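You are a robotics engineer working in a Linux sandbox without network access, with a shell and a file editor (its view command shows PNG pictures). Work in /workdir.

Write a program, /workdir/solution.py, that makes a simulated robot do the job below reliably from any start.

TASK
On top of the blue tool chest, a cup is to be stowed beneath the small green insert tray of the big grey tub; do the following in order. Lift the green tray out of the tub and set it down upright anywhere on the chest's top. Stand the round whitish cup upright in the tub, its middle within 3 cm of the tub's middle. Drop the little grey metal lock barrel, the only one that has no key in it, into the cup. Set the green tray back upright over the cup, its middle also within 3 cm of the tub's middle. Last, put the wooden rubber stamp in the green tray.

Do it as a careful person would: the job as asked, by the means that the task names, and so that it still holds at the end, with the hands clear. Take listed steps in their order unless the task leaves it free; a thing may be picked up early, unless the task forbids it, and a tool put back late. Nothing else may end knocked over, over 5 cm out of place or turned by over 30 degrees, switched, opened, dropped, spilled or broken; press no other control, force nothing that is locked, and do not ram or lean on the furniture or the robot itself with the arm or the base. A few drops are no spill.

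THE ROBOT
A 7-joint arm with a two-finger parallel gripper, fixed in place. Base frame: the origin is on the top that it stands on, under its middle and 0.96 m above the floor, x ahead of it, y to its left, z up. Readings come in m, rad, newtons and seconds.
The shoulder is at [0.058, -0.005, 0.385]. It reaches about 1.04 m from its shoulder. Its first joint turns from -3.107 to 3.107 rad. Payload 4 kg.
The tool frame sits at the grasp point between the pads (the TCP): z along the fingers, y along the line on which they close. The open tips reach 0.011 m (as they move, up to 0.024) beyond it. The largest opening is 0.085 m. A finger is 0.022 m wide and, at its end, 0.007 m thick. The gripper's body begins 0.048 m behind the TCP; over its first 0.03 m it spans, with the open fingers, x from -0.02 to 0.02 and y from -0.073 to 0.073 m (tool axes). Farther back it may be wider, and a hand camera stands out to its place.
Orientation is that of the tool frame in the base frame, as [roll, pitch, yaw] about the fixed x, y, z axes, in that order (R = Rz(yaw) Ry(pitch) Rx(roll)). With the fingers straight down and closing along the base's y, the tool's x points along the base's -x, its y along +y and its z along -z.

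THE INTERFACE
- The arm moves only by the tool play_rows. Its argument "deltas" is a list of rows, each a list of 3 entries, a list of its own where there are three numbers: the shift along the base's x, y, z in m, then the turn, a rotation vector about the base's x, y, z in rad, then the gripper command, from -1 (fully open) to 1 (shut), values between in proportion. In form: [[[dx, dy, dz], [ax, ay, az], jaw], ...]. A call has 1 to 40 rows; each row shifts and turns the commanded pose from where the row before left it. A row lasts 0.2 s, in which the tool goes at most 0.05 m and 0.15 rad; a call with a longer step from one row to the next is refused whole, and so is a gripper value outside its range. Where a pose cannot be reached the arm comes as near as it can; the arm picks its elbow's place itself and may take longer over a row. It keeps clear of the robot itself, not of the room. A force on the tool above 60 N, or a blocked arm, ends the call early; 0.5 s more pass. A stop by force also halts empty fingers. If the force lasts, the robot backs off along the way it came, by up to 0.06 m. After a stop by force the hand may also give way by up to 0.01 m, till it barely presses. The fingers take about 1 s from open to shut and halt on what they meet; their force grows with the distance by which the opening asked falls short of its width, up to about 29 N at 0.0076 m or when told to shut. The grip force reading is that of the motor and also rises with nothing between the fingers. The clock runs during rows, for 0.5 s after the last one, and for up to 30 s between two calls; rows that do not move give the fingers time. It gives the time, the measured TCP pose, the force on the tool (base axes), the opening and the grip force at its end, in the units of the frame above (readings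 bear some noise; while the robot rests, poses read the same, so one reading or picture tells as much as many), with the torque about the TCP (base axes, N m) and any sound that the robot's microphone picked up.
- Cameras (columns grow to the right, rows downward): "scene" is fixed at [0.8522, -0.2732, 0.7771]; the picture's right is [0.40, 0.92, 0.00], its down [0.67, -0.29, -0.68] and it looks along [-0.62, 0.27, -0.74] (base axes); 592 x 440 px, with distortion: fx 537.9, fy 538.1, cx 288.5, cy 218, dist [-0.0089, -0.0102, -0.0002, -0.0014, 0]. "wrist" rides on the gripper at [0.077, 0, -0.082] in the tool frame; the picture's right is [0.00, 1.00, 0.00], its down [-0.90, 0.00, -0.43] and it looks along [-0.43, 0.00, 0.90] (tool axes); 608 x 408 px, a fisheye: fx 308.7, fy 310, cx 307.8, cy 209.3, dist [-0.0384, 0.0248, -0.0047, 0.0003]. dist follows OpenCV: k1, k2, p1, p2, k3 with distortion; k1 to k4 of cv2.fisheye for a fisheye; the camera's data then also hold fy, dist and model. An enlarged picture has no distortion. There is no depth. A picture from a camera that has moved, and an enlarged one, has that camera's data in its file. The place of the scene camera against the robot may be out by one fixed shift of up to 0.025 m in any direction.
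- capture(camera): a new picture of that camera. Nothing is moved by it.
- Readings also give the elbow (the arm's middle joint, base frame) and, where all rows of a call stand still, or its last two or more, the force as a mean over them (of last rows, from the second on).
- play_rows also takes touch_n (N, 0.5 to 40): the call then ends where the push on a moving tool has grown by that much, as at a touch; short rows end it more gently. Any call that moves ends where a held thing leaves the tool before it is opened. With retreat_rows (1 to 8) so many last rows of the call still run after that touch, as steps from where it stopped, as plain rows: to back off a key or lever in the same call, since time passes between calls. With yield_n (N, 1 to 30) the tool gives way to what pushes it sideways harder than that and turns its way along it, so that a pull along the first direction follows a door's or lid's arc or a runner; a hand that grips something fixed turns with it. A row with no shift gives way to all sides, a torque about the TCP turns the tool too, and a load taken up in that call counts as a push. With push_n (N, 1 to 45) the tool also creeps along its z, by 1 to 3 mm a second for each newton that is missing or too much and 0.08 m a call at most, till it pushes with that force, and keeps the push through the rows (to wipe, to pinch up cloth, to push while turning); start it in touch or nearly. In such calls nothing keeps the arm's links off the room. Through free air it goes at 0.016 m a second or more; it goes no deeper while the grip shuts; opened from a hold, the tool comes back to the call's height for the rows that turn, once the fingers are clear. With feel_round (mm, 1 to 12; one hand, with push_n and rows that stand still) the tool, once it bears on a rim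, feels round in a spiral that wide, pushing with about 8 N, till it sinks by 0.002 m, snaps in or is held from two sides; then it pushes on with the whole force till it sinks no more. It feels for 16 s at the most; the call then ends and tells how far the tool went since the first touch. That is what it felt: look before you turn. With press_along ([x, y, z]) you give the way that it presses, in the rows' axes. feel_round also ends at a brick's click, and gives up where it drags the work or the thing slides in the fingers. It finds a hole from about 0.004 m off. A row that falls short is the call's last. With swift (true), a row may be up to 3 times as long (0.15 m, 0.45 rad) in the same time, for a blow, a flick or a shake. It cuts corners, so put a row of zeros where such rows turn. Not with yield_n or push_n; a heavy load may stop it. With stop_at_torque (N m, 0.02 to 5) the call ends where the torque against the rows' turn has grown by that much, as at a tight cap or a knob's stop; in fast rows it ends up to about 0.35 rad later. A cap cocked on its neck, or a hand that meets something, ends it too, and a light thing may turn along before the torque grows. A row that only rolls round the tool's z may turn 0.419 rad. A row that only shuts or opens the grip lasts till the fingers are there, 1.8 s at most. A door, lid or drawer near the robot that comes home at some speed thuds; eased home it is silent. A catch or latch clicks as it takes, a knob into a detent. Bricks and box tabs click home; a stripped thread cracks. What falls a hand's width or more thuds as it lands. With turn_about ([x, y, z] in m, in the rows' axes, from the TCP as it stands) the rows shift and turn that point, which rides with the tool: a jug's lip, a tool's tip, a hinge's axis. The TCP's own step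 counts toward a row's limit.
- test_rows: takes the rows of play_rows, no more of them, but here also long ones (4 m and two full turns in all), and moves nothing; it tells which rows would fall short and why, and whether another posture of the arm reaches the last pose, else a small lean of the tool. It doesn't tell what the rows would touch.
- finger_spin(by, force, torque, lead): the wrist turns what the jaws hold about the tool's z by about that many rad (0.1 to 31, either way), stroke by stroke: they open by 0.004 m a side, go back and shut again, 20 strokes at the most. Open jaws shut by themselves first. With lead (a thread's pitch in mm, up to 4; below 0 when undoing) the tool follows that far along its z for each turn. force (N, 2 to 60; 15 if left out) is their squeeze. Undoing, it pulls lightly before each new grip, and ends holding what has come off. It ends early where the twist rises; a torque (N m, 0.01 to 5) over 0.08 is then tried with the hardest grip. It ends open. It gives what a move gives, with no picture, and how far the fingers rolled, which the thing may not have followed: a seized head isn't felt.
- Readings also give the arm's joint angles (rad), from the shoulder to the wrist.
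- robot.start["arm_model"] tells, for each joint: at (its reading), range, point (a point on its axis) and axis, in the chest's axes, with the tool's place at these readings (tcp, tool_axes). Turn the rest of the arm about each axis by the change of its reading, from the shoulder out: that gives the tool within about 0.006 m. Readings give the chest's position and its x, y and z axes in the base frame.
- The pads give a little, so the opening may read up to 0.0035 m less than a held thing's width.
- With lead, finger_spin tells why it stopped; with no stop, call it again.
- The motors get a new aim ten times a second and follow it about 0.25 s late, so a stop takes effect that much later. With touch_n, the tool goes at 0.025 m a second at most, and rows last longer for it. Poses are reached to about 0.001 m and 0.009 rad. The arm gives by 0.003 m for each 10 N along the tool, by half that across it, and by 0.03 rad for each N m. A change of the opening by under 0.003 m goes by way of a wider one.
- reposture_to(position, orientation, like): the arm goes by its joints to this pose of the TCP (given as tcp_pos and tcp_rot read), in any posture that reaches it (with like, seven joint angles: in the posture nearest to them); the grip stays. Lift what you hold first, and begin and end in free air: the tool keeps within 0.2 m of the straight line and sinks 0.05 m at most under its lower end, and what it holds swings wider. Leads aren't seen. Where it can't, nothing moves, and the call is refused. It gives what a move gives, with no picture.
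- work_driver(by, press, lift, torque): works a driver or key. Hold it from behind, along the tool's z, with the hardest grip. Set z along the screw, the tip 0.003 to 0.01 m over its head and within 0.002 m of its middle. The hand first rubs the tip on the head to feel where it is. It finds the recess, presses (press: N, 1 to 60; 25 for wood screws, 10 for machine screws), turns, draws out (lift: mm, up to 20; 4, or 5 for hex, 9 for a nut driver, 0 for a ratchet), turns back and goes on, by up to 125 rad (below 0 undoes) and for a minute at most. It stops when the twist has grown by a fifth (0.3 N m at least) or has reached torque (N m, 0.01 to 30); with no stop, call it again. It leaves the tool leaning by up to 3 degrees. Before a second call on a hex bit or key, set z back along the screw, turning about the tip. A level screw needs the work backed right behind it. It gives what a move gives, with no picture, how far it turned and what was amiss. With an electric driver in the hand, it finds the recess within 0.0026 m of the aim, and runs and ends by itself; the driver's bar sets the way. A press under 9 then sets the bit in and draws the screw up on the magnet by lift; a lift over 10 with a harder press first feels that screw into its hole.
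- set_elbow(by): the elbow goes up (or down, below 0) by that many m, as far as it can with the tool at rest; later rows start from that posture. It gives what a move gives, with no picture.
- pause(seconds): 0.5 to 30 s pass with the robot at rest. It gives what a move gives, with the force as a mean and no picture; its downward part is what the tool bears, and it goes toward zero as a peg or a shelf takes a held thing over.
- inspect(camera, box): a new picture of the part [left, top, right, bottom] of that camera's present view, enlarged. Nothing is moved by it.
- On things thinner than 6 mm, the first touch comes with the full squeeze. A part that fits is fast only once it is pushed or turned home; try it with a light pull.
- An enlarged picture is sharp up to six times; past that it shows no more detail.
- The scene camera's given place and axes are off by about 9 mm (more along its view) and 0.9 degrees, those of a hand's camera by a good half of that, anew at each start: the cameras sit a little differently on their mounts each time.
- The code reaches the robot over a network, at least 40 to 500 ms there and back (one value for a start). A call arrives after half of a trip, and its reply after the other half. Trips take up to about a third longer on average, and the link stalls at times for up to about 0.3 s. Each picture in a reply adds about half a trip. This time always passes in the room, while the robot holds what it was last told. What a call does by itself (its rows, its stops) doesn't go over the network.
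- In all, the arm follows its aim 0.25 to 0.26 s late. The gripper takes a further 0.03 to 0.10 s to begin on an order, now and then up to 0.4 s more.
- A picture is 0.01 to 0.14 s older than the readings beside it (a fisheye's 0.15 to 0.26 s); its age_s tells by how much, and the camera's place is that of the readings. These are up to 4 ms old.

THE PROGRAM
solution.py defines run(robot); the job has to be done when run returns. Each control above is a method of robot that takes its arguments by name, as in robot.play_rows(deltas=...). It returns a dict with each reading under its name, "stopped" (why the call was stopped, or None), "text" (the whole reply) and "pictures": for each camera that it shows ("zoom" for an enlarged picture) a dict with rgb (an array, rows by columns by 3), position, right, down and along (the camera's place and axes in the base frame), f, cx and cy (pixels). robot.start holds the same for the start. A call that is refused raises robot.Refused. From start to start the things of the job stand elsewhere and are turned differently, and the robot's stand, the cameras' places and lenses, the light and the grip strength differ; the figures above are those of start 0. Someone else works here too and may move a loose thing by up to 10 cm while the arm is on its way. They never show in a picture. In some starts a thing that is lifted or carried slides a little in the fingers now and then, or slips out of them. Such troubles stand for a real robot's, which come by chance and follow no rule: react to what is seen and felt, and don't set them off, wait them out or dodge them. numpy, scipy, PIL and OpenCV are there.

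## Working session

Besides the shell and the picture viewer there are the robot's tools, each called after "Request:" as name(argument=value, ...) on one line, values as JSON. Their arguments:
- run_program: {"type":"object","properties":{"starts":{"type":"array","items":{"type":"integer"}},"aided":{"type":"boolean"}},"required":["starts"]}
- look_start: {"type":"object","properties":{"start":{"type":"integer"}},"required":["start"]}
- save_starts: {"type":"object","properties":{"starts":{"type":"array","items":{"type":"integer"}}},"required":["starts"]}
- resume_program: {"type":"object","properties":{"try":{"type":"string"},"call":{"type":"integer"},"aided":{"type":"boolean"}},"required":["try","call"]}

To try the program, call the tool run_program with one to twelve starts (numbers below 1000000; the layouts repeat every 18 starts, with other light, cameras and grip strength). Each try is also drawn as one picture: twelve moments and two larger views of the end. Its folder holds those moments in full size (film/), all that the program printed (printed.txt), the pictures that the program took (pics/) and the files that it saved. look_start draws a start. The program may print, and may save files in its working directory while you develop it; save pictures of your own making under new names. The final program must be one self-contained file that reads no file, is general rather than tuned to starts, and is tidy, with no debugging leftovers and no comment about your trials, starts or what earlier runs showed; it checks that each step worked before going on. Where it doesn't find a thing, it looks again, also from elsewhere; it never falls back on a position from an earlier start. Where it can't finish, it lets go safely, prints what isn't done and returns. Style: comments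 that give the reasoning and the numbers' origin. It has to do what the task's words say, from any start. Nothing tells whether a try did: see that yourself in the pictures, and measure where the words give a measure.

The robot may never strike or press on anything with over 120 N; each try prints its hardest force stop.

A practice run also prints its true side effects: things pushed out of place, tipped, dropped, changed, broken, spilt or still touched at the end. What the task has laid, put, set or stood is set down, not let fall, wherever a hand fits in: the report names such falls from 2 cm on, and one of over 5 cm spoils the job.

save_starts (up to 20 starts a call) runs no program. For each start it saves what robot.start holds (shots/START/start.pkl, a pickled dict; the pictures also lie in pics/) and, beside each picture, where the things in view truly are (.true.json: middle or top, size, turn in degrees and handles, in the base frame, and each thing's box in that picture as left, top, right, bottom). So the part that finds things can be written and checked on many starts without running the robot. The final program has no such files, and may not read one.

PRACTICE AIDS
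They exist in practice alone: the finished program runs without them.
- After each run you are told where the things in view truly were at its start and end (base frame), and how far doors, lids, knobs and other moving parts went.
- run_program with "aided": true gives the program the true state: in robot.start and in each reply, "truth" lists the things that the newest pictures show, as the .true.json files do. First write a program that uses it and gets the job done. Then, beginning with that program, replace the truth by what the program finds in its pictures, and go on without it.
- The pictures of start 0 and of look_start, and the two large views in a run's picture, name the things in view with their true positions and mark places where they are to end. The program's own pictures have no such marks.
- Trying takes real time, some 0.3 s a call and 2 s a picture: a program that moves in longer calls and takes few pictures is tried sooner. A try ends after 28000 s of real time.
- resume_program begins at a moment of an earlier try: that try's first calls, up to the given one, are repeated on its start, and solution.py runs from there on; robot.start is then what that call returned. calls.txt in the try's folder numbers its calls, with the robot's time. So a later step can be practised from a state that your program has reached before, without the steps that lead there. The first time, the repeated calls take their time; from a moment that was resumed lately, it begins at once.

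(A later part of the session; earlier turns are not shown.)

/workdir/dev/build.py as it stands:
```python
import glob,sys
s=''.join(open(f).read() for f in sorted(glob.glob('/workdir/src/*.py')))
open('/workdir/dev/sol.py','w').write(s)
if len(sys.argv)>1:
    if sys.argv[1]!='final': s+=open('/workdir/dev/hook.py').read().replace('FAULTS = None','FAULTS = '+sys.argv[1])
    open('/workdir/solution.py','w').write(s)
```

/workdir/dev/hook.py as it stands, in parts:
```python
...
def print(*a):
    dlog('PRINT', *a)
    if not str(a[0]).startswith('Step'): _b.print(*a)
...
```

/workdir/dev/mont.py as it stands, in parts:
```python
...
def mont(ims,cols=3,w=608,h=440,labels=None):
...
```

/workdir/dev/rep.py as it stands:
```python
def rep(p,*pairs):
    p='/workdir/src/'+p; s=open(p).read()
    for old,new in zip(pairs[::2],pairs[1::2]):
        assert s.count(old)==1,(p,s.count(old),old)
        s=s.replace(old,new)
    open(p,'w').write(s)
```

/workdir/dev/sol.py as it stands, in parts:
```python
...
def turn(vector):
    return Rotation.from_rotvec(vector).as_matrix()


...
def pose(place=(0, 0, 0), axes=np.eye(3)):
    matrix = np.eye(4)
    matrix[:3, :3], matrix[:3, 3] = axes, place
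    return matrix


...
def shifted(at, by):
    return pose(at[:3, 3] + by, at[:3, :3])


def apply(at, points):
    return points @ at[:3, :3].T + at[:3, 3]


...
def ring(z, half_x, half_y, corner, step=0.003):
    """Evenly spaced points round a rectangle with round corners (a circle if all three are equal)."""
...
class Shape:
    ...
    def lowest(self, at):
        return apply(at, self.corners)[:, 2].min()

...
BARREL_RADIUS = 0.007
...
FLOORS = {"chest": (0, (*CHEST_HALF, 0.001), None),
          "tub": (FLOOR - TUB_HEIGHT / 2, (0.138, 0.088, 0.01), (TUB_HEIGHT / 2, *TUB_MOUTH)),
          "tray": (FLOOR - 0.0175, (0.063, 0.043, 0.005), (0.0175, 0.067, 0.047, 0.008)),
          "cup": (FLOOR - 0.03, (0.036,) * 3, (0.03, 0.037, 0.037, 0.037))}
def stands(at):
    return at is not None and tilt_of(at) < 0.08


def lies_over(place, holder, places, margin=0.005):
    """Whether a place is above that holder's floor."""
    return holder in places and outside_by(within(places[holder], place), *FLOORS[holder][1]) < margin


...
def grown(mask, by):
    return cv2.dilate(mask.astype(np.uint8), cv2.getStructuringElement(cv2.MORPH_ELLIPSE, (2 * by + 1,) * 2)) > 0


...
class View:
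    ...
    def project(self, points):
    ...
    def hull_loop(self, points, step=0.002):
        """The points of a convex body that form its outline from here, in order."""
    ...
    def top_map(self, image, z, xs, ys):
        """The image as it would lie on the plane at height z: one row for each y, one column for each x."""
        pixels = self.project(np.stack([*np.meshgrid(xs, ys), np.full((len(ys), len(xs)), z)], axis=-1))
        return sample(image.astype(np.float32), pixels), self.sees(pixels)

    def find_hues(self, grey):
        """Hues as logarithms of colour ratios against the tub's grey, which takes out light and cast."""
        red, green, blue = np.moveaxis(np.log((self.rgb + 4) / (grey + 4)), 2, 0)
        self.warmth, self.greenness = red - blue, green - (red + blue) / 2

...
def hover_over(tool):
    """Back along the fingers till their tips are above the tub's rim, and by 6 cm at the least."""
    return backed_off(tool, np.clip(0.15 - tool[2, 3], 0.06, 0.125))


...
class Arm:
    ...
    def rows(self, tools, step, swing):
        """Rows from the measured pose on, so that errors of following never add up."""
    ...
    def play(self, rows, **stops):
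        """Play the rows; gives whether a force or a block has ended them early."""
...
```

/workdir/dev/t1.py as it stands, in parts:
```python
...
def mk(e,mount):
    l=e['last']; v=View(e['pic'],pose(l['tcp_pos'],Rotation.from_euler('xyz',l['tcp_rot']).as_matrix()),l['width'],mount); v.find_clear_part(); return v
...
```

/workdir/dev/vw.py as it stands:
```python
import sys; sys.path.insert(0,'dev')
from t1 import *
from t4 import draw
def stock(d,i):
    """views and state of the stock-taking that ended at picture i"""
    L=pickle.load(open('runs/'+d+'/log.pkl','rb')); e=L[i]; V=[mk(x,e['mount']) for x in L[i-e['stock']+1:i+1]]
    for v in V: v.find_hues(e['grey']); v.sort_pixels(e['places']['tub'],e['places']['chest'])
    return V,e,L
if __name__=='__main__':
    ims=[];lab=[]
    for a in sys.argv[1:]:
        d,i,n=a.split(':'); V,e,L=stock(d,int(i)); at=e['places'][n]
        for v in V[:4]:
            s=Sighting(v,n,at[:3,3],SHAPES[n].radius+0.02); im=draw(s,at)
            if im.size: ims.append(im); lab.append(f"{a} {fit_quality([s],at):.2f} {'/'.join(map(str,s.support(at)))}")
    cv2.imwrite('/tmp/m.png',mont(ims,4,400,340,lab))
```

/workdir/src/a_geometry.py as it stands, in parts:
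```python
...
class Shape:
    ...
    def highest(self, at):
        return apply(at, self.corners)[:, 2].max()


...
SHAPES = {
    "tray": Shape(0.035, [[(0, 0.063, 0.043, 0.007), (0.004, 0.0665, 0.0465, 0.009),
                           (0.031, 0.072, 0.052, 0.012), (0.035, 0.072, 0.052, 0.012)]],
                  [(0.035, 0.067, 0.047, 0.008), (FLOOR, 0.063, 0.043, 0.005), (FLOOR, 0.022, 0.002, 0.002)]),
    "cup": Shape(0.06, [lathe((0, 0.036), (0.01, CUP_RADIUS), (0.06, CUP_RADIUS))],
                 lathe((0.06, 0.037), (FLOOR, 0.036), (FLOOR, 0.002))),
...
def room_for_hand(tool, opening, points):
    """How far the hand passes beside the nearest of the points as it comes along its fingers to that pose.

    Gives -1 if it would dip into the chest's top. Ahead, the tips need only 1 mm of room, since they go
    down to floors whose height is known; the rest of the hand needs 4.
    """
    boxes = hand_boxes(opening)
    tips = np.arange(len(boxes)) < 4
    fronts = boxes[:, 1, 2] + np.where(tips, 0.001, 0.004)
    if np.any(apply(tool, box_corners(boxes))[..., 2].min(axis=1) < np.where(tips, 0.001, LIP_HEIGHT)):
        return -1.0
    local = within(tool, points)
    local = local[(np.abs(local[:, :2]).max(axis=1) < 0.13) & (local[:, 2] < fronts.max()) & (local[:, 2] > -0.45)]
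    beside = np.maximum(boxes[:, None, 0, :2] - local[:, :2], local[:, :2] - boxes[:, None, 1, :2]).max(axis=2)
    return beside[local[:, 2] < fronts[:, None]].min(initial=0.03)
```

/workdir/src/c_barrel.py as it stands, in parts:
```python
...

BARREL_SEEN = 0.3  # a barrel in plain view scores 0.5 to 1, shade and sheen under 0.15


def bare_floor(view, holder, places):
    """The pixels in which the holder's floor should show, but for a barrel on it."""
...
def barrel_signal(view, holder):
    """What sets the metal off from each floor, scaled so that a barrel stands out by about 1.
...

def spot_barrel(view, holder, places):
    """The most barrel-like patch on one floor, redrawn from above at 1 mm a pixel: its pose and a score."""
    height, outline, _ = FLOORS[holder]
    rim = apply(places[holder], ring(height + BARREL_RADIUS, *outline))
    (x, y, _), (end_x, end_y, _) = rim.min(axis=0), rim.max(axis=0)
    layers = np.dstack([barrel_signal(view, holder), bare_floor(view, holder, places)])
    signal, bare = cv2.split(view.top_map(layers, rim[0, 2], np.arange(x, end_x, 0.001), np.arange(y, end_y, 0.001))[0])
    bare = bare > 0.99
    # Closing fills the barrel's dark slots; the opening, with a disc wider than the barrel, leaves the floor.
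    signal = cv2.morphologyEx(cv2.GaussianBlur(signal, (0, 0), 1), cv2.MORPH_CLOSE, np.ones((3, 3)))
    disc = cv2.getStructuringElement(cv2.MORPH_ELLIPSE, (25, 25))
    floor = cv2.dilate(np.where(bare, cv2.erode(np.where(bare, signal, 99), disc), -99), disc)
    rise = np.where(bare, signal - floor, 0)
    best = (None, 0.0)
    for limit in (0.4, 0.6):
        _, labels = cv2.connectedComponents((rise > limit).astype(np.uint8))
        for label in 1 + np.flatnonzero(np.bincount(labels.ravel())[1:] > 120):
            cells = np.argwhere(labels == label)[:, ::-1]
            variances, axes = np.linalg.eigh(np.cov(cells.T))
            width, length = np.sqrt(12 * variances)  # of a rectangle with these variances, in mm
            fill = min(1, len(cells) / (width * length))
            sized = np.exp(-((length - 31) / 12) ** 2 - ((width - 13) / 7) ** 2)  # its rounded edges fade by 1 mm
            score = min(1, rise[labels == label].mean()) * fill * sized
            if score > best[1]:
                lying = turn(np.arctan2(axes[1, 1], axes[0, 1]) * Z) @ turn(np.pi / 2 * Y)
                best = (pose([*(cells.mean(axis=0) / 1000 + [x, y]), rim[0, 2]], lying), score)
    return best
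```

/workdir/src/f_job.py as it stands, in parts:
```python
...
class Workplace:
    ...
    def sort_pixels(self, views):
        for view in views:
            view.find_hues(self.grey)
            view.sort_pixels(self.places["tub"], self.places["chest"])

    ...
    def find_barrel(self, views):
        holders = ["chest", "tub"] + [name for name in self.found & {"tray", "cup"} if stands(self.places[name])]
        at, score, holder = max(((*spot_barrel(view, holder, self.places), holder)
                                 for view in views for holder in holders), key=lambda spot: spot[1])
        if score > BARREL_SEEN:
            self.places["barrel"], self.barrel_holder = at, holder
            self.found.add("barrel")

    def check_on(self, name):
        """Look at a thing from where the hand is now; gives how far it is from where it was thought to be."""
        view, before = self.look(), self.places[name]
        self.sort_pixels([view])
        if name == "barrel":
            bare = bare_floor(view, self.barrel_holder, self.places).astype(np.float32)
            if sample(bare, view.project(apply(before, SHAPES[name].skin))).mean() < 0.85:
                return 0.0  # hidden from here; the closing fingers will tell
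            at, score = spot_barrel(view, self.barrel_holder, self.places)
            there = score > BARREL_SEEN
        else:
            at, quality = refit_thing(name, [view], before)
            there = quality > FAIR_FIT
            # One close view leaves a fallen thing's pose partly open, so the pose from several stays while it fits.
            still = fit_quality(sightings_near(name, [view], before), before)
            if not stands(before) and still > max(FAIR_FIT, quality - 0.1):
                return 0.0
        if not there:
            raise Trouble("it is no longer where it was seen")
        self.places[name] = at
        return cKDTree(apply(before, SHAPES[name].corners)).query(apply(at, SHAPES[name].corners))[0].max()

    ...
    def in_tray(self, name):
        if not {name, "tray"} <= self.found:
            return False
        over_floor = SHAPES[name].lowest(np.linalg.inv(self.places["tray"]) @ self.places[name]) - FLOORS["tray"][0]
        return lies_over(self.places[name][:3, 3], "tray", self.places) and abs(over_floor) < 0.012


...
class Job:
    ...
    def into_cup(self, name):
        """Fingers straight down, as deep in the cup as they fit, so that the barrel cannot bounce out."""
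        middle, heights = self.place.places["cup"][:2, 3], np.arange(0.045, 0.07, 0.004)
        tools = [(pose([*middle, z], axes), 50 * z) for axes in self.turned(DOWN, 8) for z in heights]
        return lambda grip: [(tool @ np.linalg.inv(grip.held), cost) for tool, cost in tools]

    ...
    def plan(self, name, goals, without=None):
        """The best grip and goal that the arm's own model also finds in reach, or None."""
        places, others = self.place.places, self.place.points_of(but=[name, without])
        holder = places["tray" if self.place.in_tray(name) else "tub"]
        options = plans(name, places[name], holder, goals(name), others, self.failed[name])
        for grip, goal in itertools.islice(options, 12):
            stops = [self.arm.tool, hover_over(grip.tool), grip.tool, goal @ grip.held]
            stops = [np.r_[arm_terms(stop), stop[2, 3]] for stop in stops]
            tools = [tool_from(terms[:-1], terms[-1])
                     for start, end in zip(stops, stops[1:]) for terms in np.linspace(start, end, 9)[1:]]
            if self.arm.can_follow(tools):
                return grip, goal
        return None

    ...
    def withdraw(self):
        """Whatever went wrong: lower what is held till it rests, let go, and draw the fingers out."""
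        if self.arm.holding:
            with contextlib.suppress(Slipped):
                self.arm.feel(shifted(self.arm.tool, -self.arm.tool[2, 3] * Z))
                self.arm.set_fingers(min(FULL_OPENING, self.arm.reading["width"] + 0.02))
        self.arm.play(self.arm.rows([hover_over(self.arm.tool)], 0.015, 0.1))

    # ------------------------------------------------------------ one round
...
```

```bash
cd /workdir && python3 - <<'E'
import sys; sys.path.insert(0,'/workdir/dev')
from rep import rep
rep('f_job.py',
'''        holder = places["tray" if self.place.in_tray(name) else "tub"]
''','''        holder = places["tub"]
        if self.place.in_tray(name):
            # The light tray gives way to a finger that comes down its flared wall, so only its rim counts.
            holder = places["tray"]
            others = others[others[:, 2] > SHAPES["tray"].highest(holder) - 0.003]
''',
'''axes), 50 * z) for axes''','''axes), 50 * (z - heights[0])) for axes''')
rep('a_geometry.py',
'''    beside = np.maximum(boxes[:, None, 0, :2] - local[:, :2], local[:, :2] - boxes[:, None, 1, :2]).max(axis=2)
    return beside[local[:, 2] < fronts[:, None]].min(initial=0.03)
''','''    x, y, z = np.ascontiguousarray(local.T)
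    return min(np.maximum(np.maximum(low[0] - x, x - high[0]), np.maximum(low[1] - y, y - high[1]))[z < front]
               .min(initial=0.03) for (low, high), front in zip(boxes, fronts))
''',
'''    local = local[(np.abs(local[:, :2]).max(axis=1) < 0.13) & (local[:, 2] < fronts.max()) & (local[:, 2] > -0.45)]
''','''    local = local[(np.abs(local[:, 0]) < 0.13) & (np.abs(local[:, 1]) < 0.1) & (local[:, 2] > -0.45)]
''')
E
python3 dev/build.py;  OMP_NUM_THREADS=1 timeout 575 python3 dev/p4.py
```

```text
   tray [-0.05   0.011] 66 d 0.003
   tray [-0.041 -0.01 ] 114 d 0.010
tray Counter({'cup': 17, 'aside': 6, 'none': 2}) 1.4s each
   tub [0.114 0.057] 64 d 0.011
   tub [0.104 0.069] 17 d 0.008
   tub [-0.119  0.048] -63 d 0.007
   tub [-0.104 -0.075] -167 d 0.004
   tub [-0.115 -0.031] -25 d 0.008
   tub [0.097 0.068] 27 d 0.006
tub Counter({'aside': 10, 'none': 6, 'cup': 5, 'movecup': 4}) 1.5s each
```

```bash
cd /workdir && python3 dev/build.py "dict(slip=['barrel'],n=3,move=0,seed=1,rounds=14)"
```

```text
(no output)
```

Request:
run_program(starts=[23,24,27,29,30], aided=true)

```text
start 23: the program ran to its end; ended at 334 s after 132 calls; force stops 0; side effects: none; picture: runs/024_start23/film.png
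truly, at the start (base frame, m): parts tray middle [0.395, 0.06, 0.022], turned 180.0 degrees; tool chest top top [0.23, -0.04, 0.0], turned 180.0 degrees; spare pot middle [0.52, -0.118, 0.03], turned -10.0 degrees; key tote top [0.395, 0.06, 0.004], turned -90.0 degrees; torn-seal barrel middle [0.267, -0.221, 0.006], turned 177.0 degrees; rubber stamp middle [0.522, -0.198, 0.039], turned 8.0 degrees; key tote middle [0.395, 0.06, 0.05], turned -90.0 degrees
truly, at the end (base frame, m): parts tray middle [0.39, -0.15, 0.018], turned -89.0 degrees; tool chest top top [0.23, -0.04, 0.0], turned 180.0 degrees; spare pot middle [0.395, 0.058, 0.034], turned 21.0 degrees; key tote top [0.395, 0.06, 0.004], turned -90.0 degrees; torn-seal barrel middle [0.55, -0.089, 0.006], turned 161.0 degrees; rubber stamp middle [0.522, -0.198, 0.039], turned 8.0 degrees; key tote middle [0.395, 0.06, 0.05], turned -90.0 degrees
truly, parts that move: top tool chest drawer slides from 0 (shut) to 375 (open) mm: 0 at the start, 0 to 0 on the way, 0 at the end; second tool chest drawer slides from 0 (shut) to 375 (open) mm: 0 at the start, 0 to 0 on the way, 0 at the end; third tool chest drawer slides from 0 (shut) to 375 (open) mm: 0 at the start, 0 to 0 on the way, 0 at the end; grease pump slides from 0 (shut) to 22 (open) mm: -0 at the start, -0 to -0 on the way, -0 at the end
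The tray: it is no longer where it was seen.
The barrel: it slipped from the fingers.
The barrel: no grip has room.
The barrel: no grip has room.
The barrel: no grip has room.
The barrel: no grip has room.
The barrel: no grip has room.
The barrel: no grip has room.
The barrel: no grip has room.
The barrel: no grip has room.
The barrel: no grip has room.
The barrel: no grip has room.
The barrel: no grip has room.
The barrel: no grip has room.
The barrel: no grip has room.
Stopped: 14 rounds did not suffice to drop the barrel into the cup. Not done: drop the barrel into the cup; set the tray over the cup; put the stamp in the tray.

start 24: the program ran to its end; ended at 645 s after 244 calls; force stops 0; side effects: none; picture: runs/024_start24/film.png
truly, at the start (base frame, m): parts tray middle [0.395, 0.11, 0.022], turned 180.0 degrees; tool chest top top [0.23, 0.01, 0.0], turned 180.0 degrees; spare pot middle [0.48, -0.06, 0.03], turned 180.0 degrees; key tote top [0.395, 0.11, 0.004], turned -90.0 degrees; torn-seal barrel middle [0.267, -0.171, 0.006], turned 177.0 degrees; rubber stamp middle [0.465, -0.174, 0.039], turned 128.0 degrees; key tote middle [0.395, 0.11, 0.05], turned -90.0 degrees
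truly, at the end (base frame, m): parts tray middle [0.32, -0.131, 0.018], turned -180.0 degrees; tool chest top top [0.23, 0.01, 0.0], turned 180.0 degrees; spare pot middle [0.393, 0.109, 0.034], turned -80.0 degrees; torn-seal barrel middle [0.271, -0.107, 0.02], turned -48.0 degrees; rubber stamp middle [0.465, -0.174, 0.039], turned 128.0 degrees; key tote middle [0.395, 0.11, 0.05], turned -90.0 degrees
truly, parts that move: top tool chest drawer slides from 0 (shut) to 375 (open) mm: 0 at the start, 0 to 0 on the way, 0 at the end; grease pump slides from 0 (shut) to 22 (open) mm: -0 at the start, -0 to -0 on the way, -0 at the end
The barrel: it slipped from the fingers.
First the barrel is set aside.
The barrel: the fingers closed to 0 mm, not 35 mm.
First the cup is set aside.
First the barrel is set aside.
The cup: it slipped from the fingers.
First the barrel is set aside.
The barrel: it slipped from the fingers.
The barrel: no grip has room.
The barrel: no grip has room.
The barrel: no grip has room.
The barrel: no grip has room.
The barrel: no grip has room.
The barrel: it is nowhere to be seen.
The barrel: it is nowhere to be seen.
The barrel: it is nowhere to be seen.
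The barrel: no grip has room.
The barrel: no grip has room.
Stopped: 14 rounds did not suffice to drop the barrel into the cup. Not done: drop the barrel into the cup; set the tray over the cup; put the stamp in the tray.

start 27: the program ran to its end; ended at 394 s after 151 calls; force stops 0; side effects: none; picture: runs/024_start27/film.png
truly, at the start (base frame, m): parts tray middle [0.395, 0.06, 0.022], turned 180.0 degrees; tool chest top top [0.23, -0.04, 0.0], turned 180.0 degrees; spare pot middle [0.48, -0.11, 0.03], turned 180.0 degrees; key tote top [0.395, 0.06, 0.004], turned -90.0 degrees; torn-seal barrel middle [0.267, -0.221, 0.006], turned 177.0 degrees; rubber stamp middle [0.476, -0.198, 0.039], turned 102.0 degrees
truly, at the end (base frame, m): parts tray middle [0.3, -0.127, 0.018], turned 0.0 degrees; spare pot middle [0.405, 0.093, 0.034], turned 178.0 degrees; key tote top [0.395, 0.06, 0.004], turned -90.0 degrees; torn-seal barrel middle [0.322, -0.004, 0.01], turned 52.0 degrees; rubber stamp middle [0.476, -0.198, 0.039], turned 102.0 degrees; key tote middle [0.395, 0.06, 0.05], turned -90.0 degrees
truly, parts that move: top tool chest drawer slides from 0 (shut) to 375 (open) mm: 0 at the start, 0 to 0 on the way, 0 at the end; second tool chest drawer slides from 0 (shut) to 375 (open) mm: 0 at the start, 0 to 0 on the way, 0 at the end; grease pump slides from 0 (shut) to 22 (open) mm: -0 at the start, -0 to -0 on the way, -0 at the end
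The tray: it is no longer where it was seen.
The barrel: it slipped from the fingers.
The barrel: it slipped from the fingers.
The cup: no grip has room.
The cup: no grip has room.
The cup: no grip has room.
The cup: no grip has room.
The cup: no grip has room.
The cup: no grip has room.
The cup: no grip has room.
The cup: no grip has room.
The cup: no grip has room.
The cup: no grip has room.
The cup: no grip has room.
The cup: no grip has room.
The cup: no grip has room.
Stopped: 14 rounds did not suffice to stand the cup in the tub. Not done: stand the cup in the tub; drop the barrel into the cup; set the tray over the cup; put the stamp in the tray.

start 29: the program ran to its end; ended at 51 s after 18 calls; force stops 0; side effects: none; picture: runs/024_start29/film.png
truly, at the start (base frame, m): parts tray middle [0.395, 0.11, 0.022], turned 180.0 degrees; tool chest top top [0.23, 0.01, 0.0], turned 180.0 degrees; spare pot middle [0.507, -0.058, 0.03], turned 32.0 degrees; key tote top [0.395, 0.11, 0.004], turned -90.0 degrees; torn-seal barrel middle [0.267, -0.171, 0.006], turned 177.0 degrees; rubber stamp middle [0.481, -0.17, 0.039], turned 57.0 degrees
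truly, at the end (base frame, m): parts tray middle [0.316, -0.072, 0.018], turned -174.0 degrees; tool chest top top [0.23, 0.01, 0.0], turned 180.0 degrees; spare pot middle [0.507, -0.058, 0.03], turned 32.0 degrees; key tote top [0.395, 0.11, 0.004], turned -90.0 degrees; torn-seal barrel middle [0.267, -0.171, 0.006], turned 177.0 degrees; rubber stamp middle [0.481, -0.17, 0.039], turned 57.0 degrees; key tote middle [0.395, 0.11, 0.05], turned -90.0 degrees
truly, parts that move: top tool chest drawer slides from 0 (shut) to 375 (open) mm: 0 at the start, 0 to 0 on the way, 0 at the end; grease pump slides from 0 (shut) to 22 (open) mm: -0 at the start, -0 to -0 on the way, -0 at the end
The tray: it slipped from the fingers.
Stopped: it slipped from the fingers. Not done: set the tray down on the chest; stand the cup in the tub; drop the barrel into the cup; set the tray over the cup; put the stamp in the tray.

start 30: the program ran to its end; ended at 761 s after 257 calls; force stops 0; side effects: none; picture: runs/024_start30/film.png
truly, at the start (base frame, m): parts tray middle [0.395, 0.06, 0.022], turned 180.0 degrees; tool chest top top [0.23, -0.04, 0.0], turned 180.0 degrees; spare pot middle [0.52, -0.124, 0.03], turned 95.0 degrees; key tote top [0.395, 0.06, 0.004], turned -90.0 degrees; torn-seal barrel middle [0.267, -0.221, 0.006], turned 177.0 degrees; rubber stamp middle [0.428, -0.229, 0.039], turned -4.0 degrees; key tote middle [0.395, 0.06, 0.05], turned -90.0 degrees
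truly, at the end (base frame, m): parts tray middle [0.33, -0.131, 0.018], turned 0.0 degrees; tool chest top top [0.23, -0.04, 0.0], turned 180.0 degrees; spare pot middle [0.397, 0.077, 0.034], turned 152.0 degrees; key tote top [0.395, 0.06, 0.004], turned -90.0 degrees; torn-seal barrel middle [0.399, 0.029, 0.02], turned 112.0 degrees; rubber stamp middle [0.428, -0.229, 0.039], turned -4.0 degrees; key tote middle [0.395, 0.06, 0.05], turned -90.0 degrees
truly, parts that move: top tool chest drawer slides from 0 (shut) to 375 (open) mm: 0 at the start, 0 to 0 on the way, 0 at the end; second tool chest drawer slides from 0 (shut) to 375 (open) mm: 0 at the start, 0 to 0 on the way, 0 at the end; third tool chest drawer slides from 0 (shut) to 375 (open) mm: 0 at the start, 0 to 0 on the way, 0 at the end; grease pump slides from 0 (shut) to 22 (open) mm: -0 at the start, -0 to -0 on the way, -0 at the end; fourth tool chest drawer slides from 0 (shut) to 375 (open) mm: 0 at the start, 0 to 0 on the way, 0 at the end
The tray: it is no longer where it was seen.
The barrel: it slipped from the fingers.
First the barrel is set aside.
The barrel: it slipped from the fingers.
First the barrel is set aside.
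The barrel: the fingers closed to 0 mm, not 35 mm.
First the barrel is set aside.
The cup: it is no longer where it was seen.
First the barrel is set aside.
The cup: it is no longer where it was seen.
First the barrel is set aside.
The cup: it is no longer where it was seen.
First the barrel is set aside.
The cup: it is no longer where it was seen.
First the barrel is set aside.
The cup: it is no longer where it was seen.
First the barrel is set aside.
The cup: it is no longer where it was seen.
First the barrel is set aside.
The cup: it is no longer where it was seen.
First the barrel is set aside.
The cup: it is no longer where it was seen.
First the barrel is set aside.
The cup: it is no longer where it was seen.
First the barrel is set aside.
The cup: it is no longer where it was seen.
First the barrel is set aside.
The cup: it is no longer where it was seen.
First the barrel is set aside.
The cup: it is no longer where it was seen.
First the barrel is set aside.
The cup: it is no longer where it was seen.
Stopped: 14 rounds did not suffice to stand the cup in the tub. Not done: stand the cup in the tub; drop the barrel into the cup; set the tray over the cup; put the stamp in the tray.
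```

```bash
cd /workdir && tail -12 runs/024_start29/log.txt | cut -c1-330; cat > dev/brief.sh <<'E'
#!/bin/bash
# brief.sh run pattern-to-start lines
awk "/$2/{f=1} f" runs/$1/log.txt | grep -v "spot_barrel\|fit_tub\|  tub \|refit_thing\|picture\|PRINT Step" | grep "${4:-.}" | cut -c1-190 | head -${3:-30}
E
chmod +x dev/brief.sh; for r in 23 27; do echo == $r; dev/brief.sh 024_start$r INJECT 22 "INJECT\|PLAN\|  barrel \|CHECK\|STOCK\|PRINT\|left the\|  cup "; done
```

```text
CHECK tray moved 1.6 [0.395, 0.109, 0.022] yaw 0 tilt 0  ERR [0, -1, 0] true tilt 0
  [12] t36.9 rows 21 T tcp [0.4601, 0.11, 0.0744] [-3.14, -0.002, 1.564] w 0.0304 F [0.7, -0.2, 0.9]  
  [13] picture 5
    refit_thing tray q 0.99
CHECK tray moved 1.9 [0.395, 0.107, 0.022] yaw -0 tilt 0  ERR [0, -3, 0] true tilt 0
  [14] t40.8 rows 12 T tcp [0.461, 0.1097, 0.0344] [-3.14, -0.001, 1.572] w 0.0304 F [-1.2, -0.2, 0.0]  
  [15] t43.7 rows 7 tcp [0.4605, 0.1098, 0.0378] [-3.11, -0.002, 1.572] w 0.0041 F [-1.1, -0.4, 7.0]  
  [16] t48.2 rows 18 tcp [0.3896, -0.0793, 0.1289] [-3.056, 0.004, 1.567] w 0.0001 F [1.0, -0.5, 0.1]  thud
PRINT The tray: it slipped from the fingers.
  [17] t49.3 rows 4 tcp [0.3896, -0.0793, 0.1289] [-3.056, 0.004, 1.567] w 0.0001 F [0.8, 0.2, 0.6] stopped in row 1: the held thing left the tool; the commanded pose is now the measured one 
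  [18] t51.0 rows 4 tcp [0.3943, -0.0798, 0.1893] [-3.058, 0.005, 1.566] w 0.0001 F [0.6, 0.2, 0.0]  
PRINT Stopped: it slipped from the fingers. Not done: set the tray down on the chest; stand the cup in the tub; drop the barrel into the cup; set the tray over the cup; put the stamp in the tray.
== 23
INJECT slip barrel [0.3741, -0.0797, 0.1437]
PRINT The barrel: it slipped from the fingers.
STOCK 2 views 0.2s found ['barrel', 'cup', 'stamp', 'tray'] chest
      cup [0.395, 0.057, 0.034] yaw 36 tilt 0  ERR [0, -1, 0] true tilt 0
      barrel [0.549, -0.09, 0.007] yaw 81 tilt 90  ERR [-1, -1, 1] true tilt 88
PLAN barrel into_cup 0.6s None
PLAN barrel aside 0.6s None
PLAN barrel aside 0.6s None
PLAN barrel aside 0.6s None
PLAN barrel aside 0.6s None
PRINT The barrel: no grip has room.
STOCK 2 views 0.2s found ['barrel', 'cup', 'stamp', 'tray'] chest
      cup [0.395, 0.057, 0.034] yaw 35 tilt 0  ERR [0, -1, 0] true tilt 0
      barrel [0.548, -0.091, 0.007] yaw 81 tilt 90  ERR [-2, -2, 1] true tilt 88
PLAN barrel into_cup 0.6s None
PLAN barrel aside 0.6s None
PLAN barrel aside 0.6s None
PLAN barrel aside 0.6s None
PLAN barrel aside 0.6s None
PRINT The barrel: no grip has room.
STOCK 2 views 0.2s found ['barrel', 'cup', 'stamp', 'tray'] chest
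      cup [0.395, 0.057, 0.034] yaw 36 tilt 0  ERR [0, -1, 0] true tilt 0
== 27
INJECT slip barrel [0.2822, -0.2071, 0.0775]
PRINT The barrel: it slipped from the fingers.
STOCK 2 views 0.2s found ['barrel', 'cup', 'stamp', 'tray'] chest
      cup [0.394, 0.06, 0.034] yaw -23 tilt 0  ERR [0, 1, 0] true tilt 0
      barrel [0.252, -0.197, 0.007] yaw 57 tilt 90  ERR [-2, -2, 1] true tilt 88
PLAN barrel into_cup 1.7s grip [0.247, -0.205, 0.025] yaw -123 tilt 180 open 0.032 cost 0.73 goal [0.387, 0.067, 0.035] yaw -135 tilt 90 tool [0.394, 0.06, 0.053] yaw -45 tilt 180
CHECK barrel moved 4.7 [0.255, -0.194, 0.007] yaw 61 tilt 90  ERR [1, 1, 1] true tilt 88
PLAN barrel into_cup 1.9s grip [0.25, -0.202, 0.025] yaw -119 tilt 180 open 0.032 cost 0.73 goal [0.387, 0.067, 0.035] yaw -135 tilt 90 tool [0.394, 0.06, 0.053] yaw -45 tilt 180
CHECK barrel moved 0.7 [0.254, -0.194, 0.007] yaw 60 tilt 90  ERR [0, 1, 1] true tilt 88
CHECK barrel moved 1.1 [0.255, -0.193, 0.007] yaw 59 tilt 90  ERR [1, 2, 1] true tilt 88
INJECT slip barrel [0.3808, -0.0288, 0.1601]
PRINT The barrel: it slipped from the fingers.
STOCK 2 views 0.2s found ['barrel', 'cup', 'stamp', 'tray'] tub
      cup [0.404, 0.092, 0.034] yaw -39 tilt 0  ERR [-1, -1, 0] true tilt 0
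      barrel [0.319, -0.003, 0.011] yaw 144 tilt 90  ERR [-3, 1, 1] true tilt 88
PLAN barrel aside 0.5s None
PLAN barrel aside 0.5s None
PLAN barrel aside 0.5s None
PLAN barrel aside 0.5s None
PRINT The cup: no grip has room.
STOCK 2 views 0.2s found ['barrel', 'cup', 'stamp', 'tray'] tub
      cup [0.405, 0.094, 0.034] yaw -22 tilt 0  ERR [0, 1, 0] true tilt 0
```

```bash
cd /workdir && for r in 24 30; do echo == $r; dev/brief.sh 024_start$r INJECT 34 "INJECT\|PLAN.*grip\|  barrel \|CHECK b\|PRINT\|left the\|rows 7 tcp" | cut -c1-165; done
```

```text
== 24
INJECT slip barrel [0.3924, 0.0616, 0.1431]
PRINT The barrel: it slipped from the fingers.
      barrel [0.439, 0.073, 0.011] yaw -149 tilt 90  ERR [-1, -1, 1] true tilt 88
PLAN barrel aside 0.6s grip [0.439, 0.059, 0.03] yaw 90 tilt 169 open 0.05347273580132299 cost 3.47 goal [0.5, -0.08, 0.007] yaw -148 tilt 90 tool [0.5, -0.094, 0.02
PRINT First the barrel is set aside.
CHECK barrel moved 3.9 [0.438, 0.073, 0.011] yaw -157 tilt 90  ERR [-2, -1, 1] true tilt 88
CHECK barrel moved 0.8 [0.438, 0.074, 0.011] yaw -156 tilt 90  ERR [-2, 0, 1] true tilt 88
  [63] t169.3 rows 7 tcp [0.4392, 0.0587, 0.0294] [3.14, -0.201, 1.574] w 0.0 F [-0.8, 0.4, 2.1]  
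  [64] t171.9 rows 7 tcp [0.4392, 0.0582, 0.0288] [3.138, -0.201, 1.574] w 0.0534 F [0.3, -0.5, -0.7]  
PRINT The barrel: the fingers closed to 0 mm, not 35 mm.
      barrel [0.44, 0.094, 0.011] yaw -136 tilt 90  ERR [1, -1, 1] true tilt 88
PLAN barrel aside 0.9s grip [0.44, 0.094, 0.029] yaw 44 tilt 180 open 0.032 cost 0.05 goal [0.5, -0.08, 0.007] yaw -135 tilt 90 tool [0.5, -0.08, 0.025] yaw 45 tilt 
PLAN cup aside 0.6s grip [0.419, 0.095, 0.058] yaw 50 tilt 180 open 0.03 cost 0.06 goal [0.48, -0.07, 0.03] yaw 30 tilt 0 tool [0.508, -0.097, 0.054] yaw 45 tilt 180
PRINT First the cup is set aside.
  [77] t205.8 rows 7 tcp [0.4186, 0.0948, 0.057] [-3.136, 0.0, 0.871] w 0.0045 F [0.0, 0.2, -0.9]  
  [80] t218.6 rows 7 tcp [0.5077, -0.0967, 0.0529] [-3.142, 0.0, 0.793] w 0.0299 F [0.0, -0.1, 0.5]  
      barrel [0.436, 0.093, 0.011] yaw -148 tilt 90  ERR [-3, -2, 1] true tilt 88
PLAN barrel aside 1.1s grip [0.445, 0.098, 0.029] yaw 32 tilt 180 open 0.032 cost 0.63 goal [0.27, -0.16, 0.007] yaw 78 tilt 90 tool [0.268, -0.17, 0.025] yaw -102 t
PRINT First the barrel is set aside.
CHECK barrel moved 0.5 [0.436, 0.093, 0.011] yaw -148 tilt 90  ERR [-3, -2, 1] true tilt 88
CHECK barrel moved 0.1 [0.436, 0.093, 0.011] yaw -148 tilt 90  ERR [-3, -2, 1] true tilt 88
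  [92] t249.8 rows 7 tcp [0.4442, 0.0987, 0.0301] [3.14, 0.0, 0.56] w 0.0133 F [-0.3, 0.6, -0.1]  
INJECT slip barrel [0.3283, -0.1341, 0.0962]
PRINT The cup: it slipped from the fingers.
      barrel [0.436, 0.093, 0.011] yaw -148 tilt 90  ERR [77, 137, 1] true tilt 88
      barrel [0.359, -0.044, 0.011] yaw 165 tilt 90  ERR [0, 0, 1] true tilt 88
PLAN cup into_tub 0.1s grip [0.5, -0.103, 0.054] yaw 31 tilt 180 open 0.03 cost 0.08 goal [0.393, 0.109, 0.034] yaw 15 tilt 0 tool [0.427, 0.09, 0.058] yaw 60 tilt 1
  [111] t294.3 rows 7 tcp [0.4991, -0.1036, 0.0542] [3.136, -0.003, 0.541] w 0.0059 F [-0.3, -0.2, 1.1]  
  [114] t305.1 rows 7 tcp [0.4264, 0.0899, 0.0581] [3.14, -0.003, 1.049] w 0.0299 F [1.1, -0.2, 0.1]  
      barrel [0.357, -0.042, 0.011] yaw 156 tilt 90  ERR [-2, 2, 1] true tilt 88
PLAN barrel aside 0.6s grip [0.357, -0.042, 0.028] yaw -90 tilt 180 open 0.04784576713110858 cost 2.54 goal [0.47, -0.05, 0.007] yaw 157 tilt 90 tool [0.47, -0.05, 0
PRINT First the barrel is set aside.
CHECK barrel moved 0.8 [0.357, -0.042, 0.011] yaw 155 tilt 90  ERR [-2, 2, 1] true tilt 88
CHECK barrel moved 2.2 [0.356, -0.041, 0.011] yaw 151 tilt 90  ERR [-3, 3, 1] true tilt 88
== 30
INJECT slip barrel [0.3934, 0.0036, 0.1403]
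PRINT The barrel: it slipped from the fingers.
      barrel [0.382, -0.012, 0.011] yaw 179 tilt 90  ERR [-9, -9, 1] true tilt 88
PLAN barrel aside 0.5s grip [0.382, -0.007, 0.029] yaw -90 tilt 180 open 0.05124705901475242 cost 2.66 goal [0.46, -0.1, 0.007] yaw 180 tilt 90 tool [0.46, -0.095, 0
PRINT First the barrel is set aside.
CHECK barrel moved 0.0 [0.382, -0.012, 0.011] yaw 179 tilt 90  ERR [-9, -9, 1] true tilt 88
CHECK barrel moved 0.0 [0.382, -0.012, 0.011] yaw 179 tilt 90  ERR [-9, -9, 1] true tilt 88
  [71] t206.2 rows 7 tcp [0.3823, -0.0077, 0.029] [3.142, -0.002, -1.569] w 0.0141 F [0.5, 0.1, -0.3]  
INJECT slip barrel [0.3819, -0.0074, 0.1478]
PRINT The barrel: it slipped from the fingers.
      barrel [0.382, -0.012, 0.011] yaw 179 tilt 90  ERR [-18, -37, -9] true tilt 180
      barrel [0.399, 0.021, 0.011] yaw -170 tilt 90  ERR [-1, -4, -9] true tilt 180
PLAN barrel aside 0.6s grip [0.399, 0.011, 0.028] yaw 90 tilt 180 open 0.05289698600205858 cost 2.92 goal [0.46, -0.1, 0.007] yaw -170 tilt 90 tool [0.46, -0.11, 0.0
PRINT First the barrel is set aside.
CHECK barrel moved 0.0 [0.399, 0.021, 0.011] yaw -170 tilt 90  ERR [-1, -4, -9] true tilt 180
CHECK barrel moved 0.0 [0.399, 0.021, 0.011] yaw -170 tilt 90  ERR [-1, -4, -9] true tilt 180
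  [90] t264.3 rows 7 tcp [0.3983, 0.0101, 0.0287] [-3.14, -0.006, 1.57] w 0.0001 F [0.3, -0.3, 0.4]  
  [91] t267.4 rows 7 tcp [0.3983, 0.0101, 0.0287] [-3.14, -0.006, 1.57] w 0.0531 F [0.4, -0.1, 0.3]  
PRINT The barrel: the fingers closed to 0 mm, not 35 mm.
      barrel [0.399, 0.021, 0.011] yaw -170 tilt 90  ERR [0, -8, -9] true tilt 180
      barrel [0.397, 0.024, 0.011] yaw -173 tilt 90  ERR [-2, -5, -9] true tilt 180
PLAN barrel aside 0.7s grip [0.397, 0.014, 0.028] yaw -90 tilt 180 open 0.05237372000527635 cost 2.95 goal [0.46, -0.1, 0.007] yaw -173 tilt 90 tool [0.46, -0.11, 0.
PRINT First the barrel is set aside.
PRINT The cup: it is no longer where it was seen.
      barrel [0.397, 0.024, 0.011] yaw -173 tilt 90  ERR [-2, -5, -9] true tilt 180
      barrel [0.397, 0.024, 0.011] yaw -171 tilt 90  ERR [-2, -5, -9] true tilt 180
PLAN barrel aside 0.7s grip [0.397, 0.014, 0.028] yaw -90 tilt 180 open 0.05281815395281628 cost 2.94 goal [0.46, -0.1, 0.007] yaw -170 tilt 90 tool [0.46, -0.11, 0.
PRINT First the barrel is set aside.
PRINT The cup: it is no longer where it was seen.
      barrel [0.397, 0.024, 0.011] yaw -171 tilt 90  ERR [-2, -5, -9] true tilt 180
      barrel [0.398, 0.024, 0.011] yaw -171 tilt 90  ERR [-1, -5, -9] true tilt 180
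PLAN barrel aside 0.7s grip [0.398, 0.014, 0.028] yaw -90 tilt 180 open 0.05274734357530088 cost 2.94 goal [0.46, -0.1, 0.007] yaw -171 tilt 90 tool [0.46, -0.11, 0.
PRINT First the barrel is set aside.
PRINT The cup: it is no longer where it was seen.
```

```bash
cd /workdir && cp src/c_barrel.py dev/c_barrel_old.py && python3 - <<'E'
import sys; sys.path.insert(0,'/workdir/dev')
from rep import rep
s=open('src/c_barrel.py').read()
rep('c_barrel.py',s[s.index("def spot_barrel"):],
'''def barrel_map(view, holder, places, xs, ys, z):
    """One floor redrawn from above at 1 mm a pixel: how barrel-like it is (0 to 1), and where it shows."""
    layers = np.dstack([barrel_signal(view, holder), bare_floor(view, holder, places)])
    signal, bare = cv2.split(view.top_map(layers, z, xs, ys)[0])
    bare = bare > 0.99
    # Closing fills the barrel's dark slots; the opening, with a disc wider than the barrel, leaves the floor.
    signal = cv2.morphologyEx(cv2.GaussianBlur(signal, (0, 0), 1), cv2.MORPH_CLOSE, np.ones((3, 3)))
    disc = cv2.getStructuringElement(cv2.MORPH_ELLIPSE, (25, 25))
    floor = cv2.dilate(np.where(bare, cv2.erode(np.where(bare, signal, 99), disc), -99), disc)
    return np.dstack([np.clip((signal - floor - 0.25) / 0.4, 0, 1) * bare, bare]).astype(np.float32)


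def barrel_pattern(view, at, z):
    """The patch that a barrel at that pose covers in such a map, drawn round its middle."""
    rays = apply(at, SHAPES["barrel"].corners) - view.place
    cells = ((view.place + rays * (z - view.place[2]) / rays[:, 2:]) - at[:3, 3])[:, :2] * 1000 + 40
    pattern = np.zeros((81, 81), np.uint8)
    cv2.fillConvexPoly(pattern, cv2.convexHull((cells * 8).astype(np.int32)), 1, shift=3)
    return cv2.erode(pattern, np.ones((3, 3)))  # its rounded edges fade by 1 mm


def spot_barrel(views, holder, places, attitudes):
    """The pose on one floor at which a barrel best explains all the views, and a score from 0 to 1.

    The score is the overlap of pattern and barrel-like pixels as a share of both together. In one view
    a standing barrel looks like one that lies pointing away; a second view tells them apart.
    """
    height, outline, _ = FLOORS[holder]
    rim = apply(places[holder], ring(height + BARREL_RADIUS, *outline))
    xs, ys, z = *(np.arange(column.min() - 0.06, column.max() + 0.061, 0.001) for column in rim.T[:2]), rim[0, 2]
    maps = [barrel_map(view, holder, places, xs, ys, z) for view in views]
    peaks = [cv2.minMaxLoc(cv2.GaussianBlur(layers[..., 0], (0, 0), 5))[1::2] for layers in maps]
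    best = (None, 0.0)
    for (column, row), axes in itertools.product([cell for peak, cell in peaks if peak > 0.2], attitudes):
        at = pose([xs[column], ys[row], z - BARREL_RADIUS - SHAPES["barrel"].lowest(pose(axes=axes))], axes)
        both, either = 0, 100  # a fourth of a barrel on top, so that a sliver cannot score high
        for view, layers in zip(views, maps):
            likeness, bare = cv2.split(cv2.getRectSubPix(np.dstack([layers, layers[..., 0]]), (111, 111), (column, row)))[:2]
            pattern = barrel_pattern(view, at, z)
            covered, shown, around = (cv2.matchTemplate(image, part.astype(np.float32), cv2.TM_CCORR) for image, part in
                                      ((likeness, pattern), (bare, pattern), (likeness, grown(pattern, 10))))
            both, either = both + covered, either + shown + around - covered
        _, score, _, cell = cv2.minMaxLoc(both / either * (0.9 if stands(at) else 1))  # it seldom lands on end
        if score > best[1]:
            best = shifted(at, np.r_[np.array(cell) - 15, 0] / 1000), score
    return best
''',
'''BARREL_SEEN = 0.3  # a barrel in plain view scores 0.5 to 1, shade and sheen under 0.15
''','''BARREL_SEEN = 0.3  # a barrel in plain view scores 0.5 to 1, shade and sheen under 0.15
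LYING, STANDING = [turn(yaw * Z) @ turn(np.pi / 2 * Y) for yaw in np.radians(np.arange(0, 180, 6))], [np.eye(3)]
''')
rep('c_barrel.py',
'''            likeness, bare = cv2.split(cv2.getRectSubPix(np.dstack([layers, layers[..., 0]]), (111, 111), (column, row)))[:2]
''','''            likeness, bare = cv2.split(layers[row - 55:row + 56, column - 55:column + 56])
''')
rep('f_job.py',
'''        at, score, holder = max(((*spot_barrel(view, holder, self.places), holder)
                                 for view in views for holder in holders), key=lambda spot: spot[1])
''','''        at, score, holder = max(((*spot_barrel(views, holder, self.places, LYING + STANDING), holder)
                                 for holder in holders), key=lambda spot: spot[1])
''',
'''spot_barrel(view, self.barrel_holder, self.places)''','''spot_barrel([view], self.barrel_holder, self.places, STANDING if stands(before) else LYING)''',
'''        self.arm.play(self.arm.rows([hover_over(self.arm.tool)], 0.015, 0.1))
''','''        for _ in range(2):  # the robot may report a slip one move late, which cuts that move short
            with contextlib.suppress(Slipped):
                return self.arm.play(self.arm.rows([hover_over(self.arm.tool)], 0.015, 0.1))
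''')
E
python3 dev/build.py; cat > dev/breg.py <<'E'
import sys,glob; sys.path.insert(0,'dev')
from vw import *
import collections
R=collections.defaultdict(list); t0=time.time(); n=0
for d in sorted(sum([glob.glob('runs/%s*'%a) for a in sys.argv[1:]],[])):
    d=d[5:]; L=pickle.load(open('runs/'+d+'/log.pkl','rb')); seen=collections.Counter()
    for i,e in enumerate(L):
        if 'stock' not in e: continue
        T=[t for x in L[i-e['stock']+1:i+1] for t in x['truth'] if t['name']=='torn-seal barrel']
        if not T or e['places']['tray'][2,3]>0.07: continue
        t=T[-1]; c=np.array(t['centre']); key=(tuple(np.round(c,2)),e['stock'],tuple(np.round(e['places']['cup'][:2,3],1)))
        seen[key]+=1
        if seen[key]>1: continue
        V=[mk(x,e['mount']) for x in L[i-e['stock']+1:i+1]]; P=e['places']
        for v in V: v.find_hues(e['grey']); v.sort_pixels(P['tub'],P['chest'])
        H=[h for h in ('cup','tray','tub','chest') if h in ('tub','chest') or stands(P[h])]
        true=[h for h in H if lies_over(c,h,P)][0]; n+=1
        for h in H:
            at,q=spot_barrel(V,h,P,LYING+STANDING)
            if h!=true: R['false '+h].append((round(q,2),f'{d}:{i}')); continue
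            R[h].append((round(q,2),f'{d}:{i}'))
            up=t['tilt']<20 or t['tilt']>160
            err=np.round((at[:3,3]-c)*1000).astype(int).tolist() if at is not None else None
            if at is None or q<0.35 or max(map(abs,err))>4 or up!=stands(at) or up: print(f'{d}:{i}',len(V),h,'q %.2f'%q,err,'up',up,at is not None and stands(at),flush=True)
for k,a in sorted(R.items()):
    a.sort(reverse=k.startswith('false')); print(k,len(a),'med',a[len(a)//2][0],a[:3])
print((time.time()-t0)/n,'s each')
E
OMP_NUM_THREADS=1 timeout 575 python3 dev/breg.py 023 024
```

```text
023_start23:43 2 chest q 0.00 None up False False
023_start24:32 2 chest q 0.23 [-223, 344, -3] up False False
024_start24:28 2 chest q 0.24 [-283, 257, -3] up False False
024_start24:38 2 chest q 0.19 [-309, 255, -13] up True False
024_start24:40 4 tray q 0.57 [-1, 2, 5] up True True
024_start24:41 5 tray q 0.57 [-1, 2, 5] up True True
024_start24:45 2 chest q 0.24 [-195, 320, -13] up True False
024_start24:47 4 tray q 0.35 [-2, 1, 1] up True True
024_start24:68 5 tray q 0.42 [-3, 1, 6] up True True
024_start30:23 2 tub q 0.00 None up True False
024_start30:25 4 tub q 0.55 [6, 1, -9] up True False
024_start30:29 2 tub q 0.00 None up True False
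024_start30:31 4 tub q 0.56 [-6, -1, -9] up True False
chest 41 med 0.71 [(0.0, '023_start23:43'), (0.19, '024_start24:38'), (0.23, '023_start24:32')]
cup 3 med 0.61 [(0.6, '023_start26:19'), (0.61, '023_start28:23'), (0.64, '023_start25:19')]
false chest 40 med 0.0 [(0.27, '023_start24:16'), (0.25, '023_start24:20'), (0.24, '024_start24:24')]
false cup 78 med 0.0 [(0.0, '024_start30:7'), (0.0, '024_start30:31'), (0.0, '024_start30:3')]
false tray 48 med 0.0 [(0.27, '024_start24:7'), (0.27, '024_start24:16'), (0.26, '024_start24:11')]
false tub 72 med 0.0 [(0.28, '024_start23:7'), (0.12, '023_start24:3'), (0.11, '024_start24:34')]
tray 28 med 0.6 [(0.35, '024_start24:47'), (0.42, '024_start24:68'), (0.45, '023_start23:27')]
tub 9 med 0.56 [(0.0, '024_start30:23'), (0.0, '024_start30:29'), (0.54, '024_start30:19')]
0.7479875735294672 s each
```

```bash
cd /workdir && cat > dev/bar.py <<'E'
import sys; sys.path.insert(0,'dev')
from vw import *
ims=[];lab=[]
for a in sys.argv[1:]:
    d,i,h=a.split(':'); V,e,L=stock(d,int(i)); P=e['places']
    at,q=spot_barrel(V,h,P,LYING+STANDING); c=at[:3,3]
    for v in V[:4]:
        im=v.picture['rgb'].copy(); b=bare_floor(v,h,P)
        im[b^cv2.erode(b.astype(np.uint8),np.ones((3,3))).astype(bool)]=(255,0,0)
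        x,y=v.project(c).astype(int); x=np.clip(x,45,563); y=np.clip(y,35,373)
        im=cv2.resize(im[y-35:y+35,x-45:x+45],None,fx=4,fy=4,interpolation=cv2.INTER_CUBIC)
        cv2.polylines(im,[((v.project(v.hull_loop(apply(at,SHAPES['barrel'].corners)))-[x-45,y-35]+0.37)*4).astype(np.int32)],True,(255,255,0))
        ims.append(im[...,::-1]); lab.append(f"{a} {q:.2f}")
cv2.imwrite('/tmp/m.png',mont(ims,4,360,280,lab))
E
python3 dev/bar.py 024_start30:31:tub 023_start24:16:chest 024_start23:7:tub 024_start24:7:tray 024_start24:47:tray
```

```text
(no output)
```

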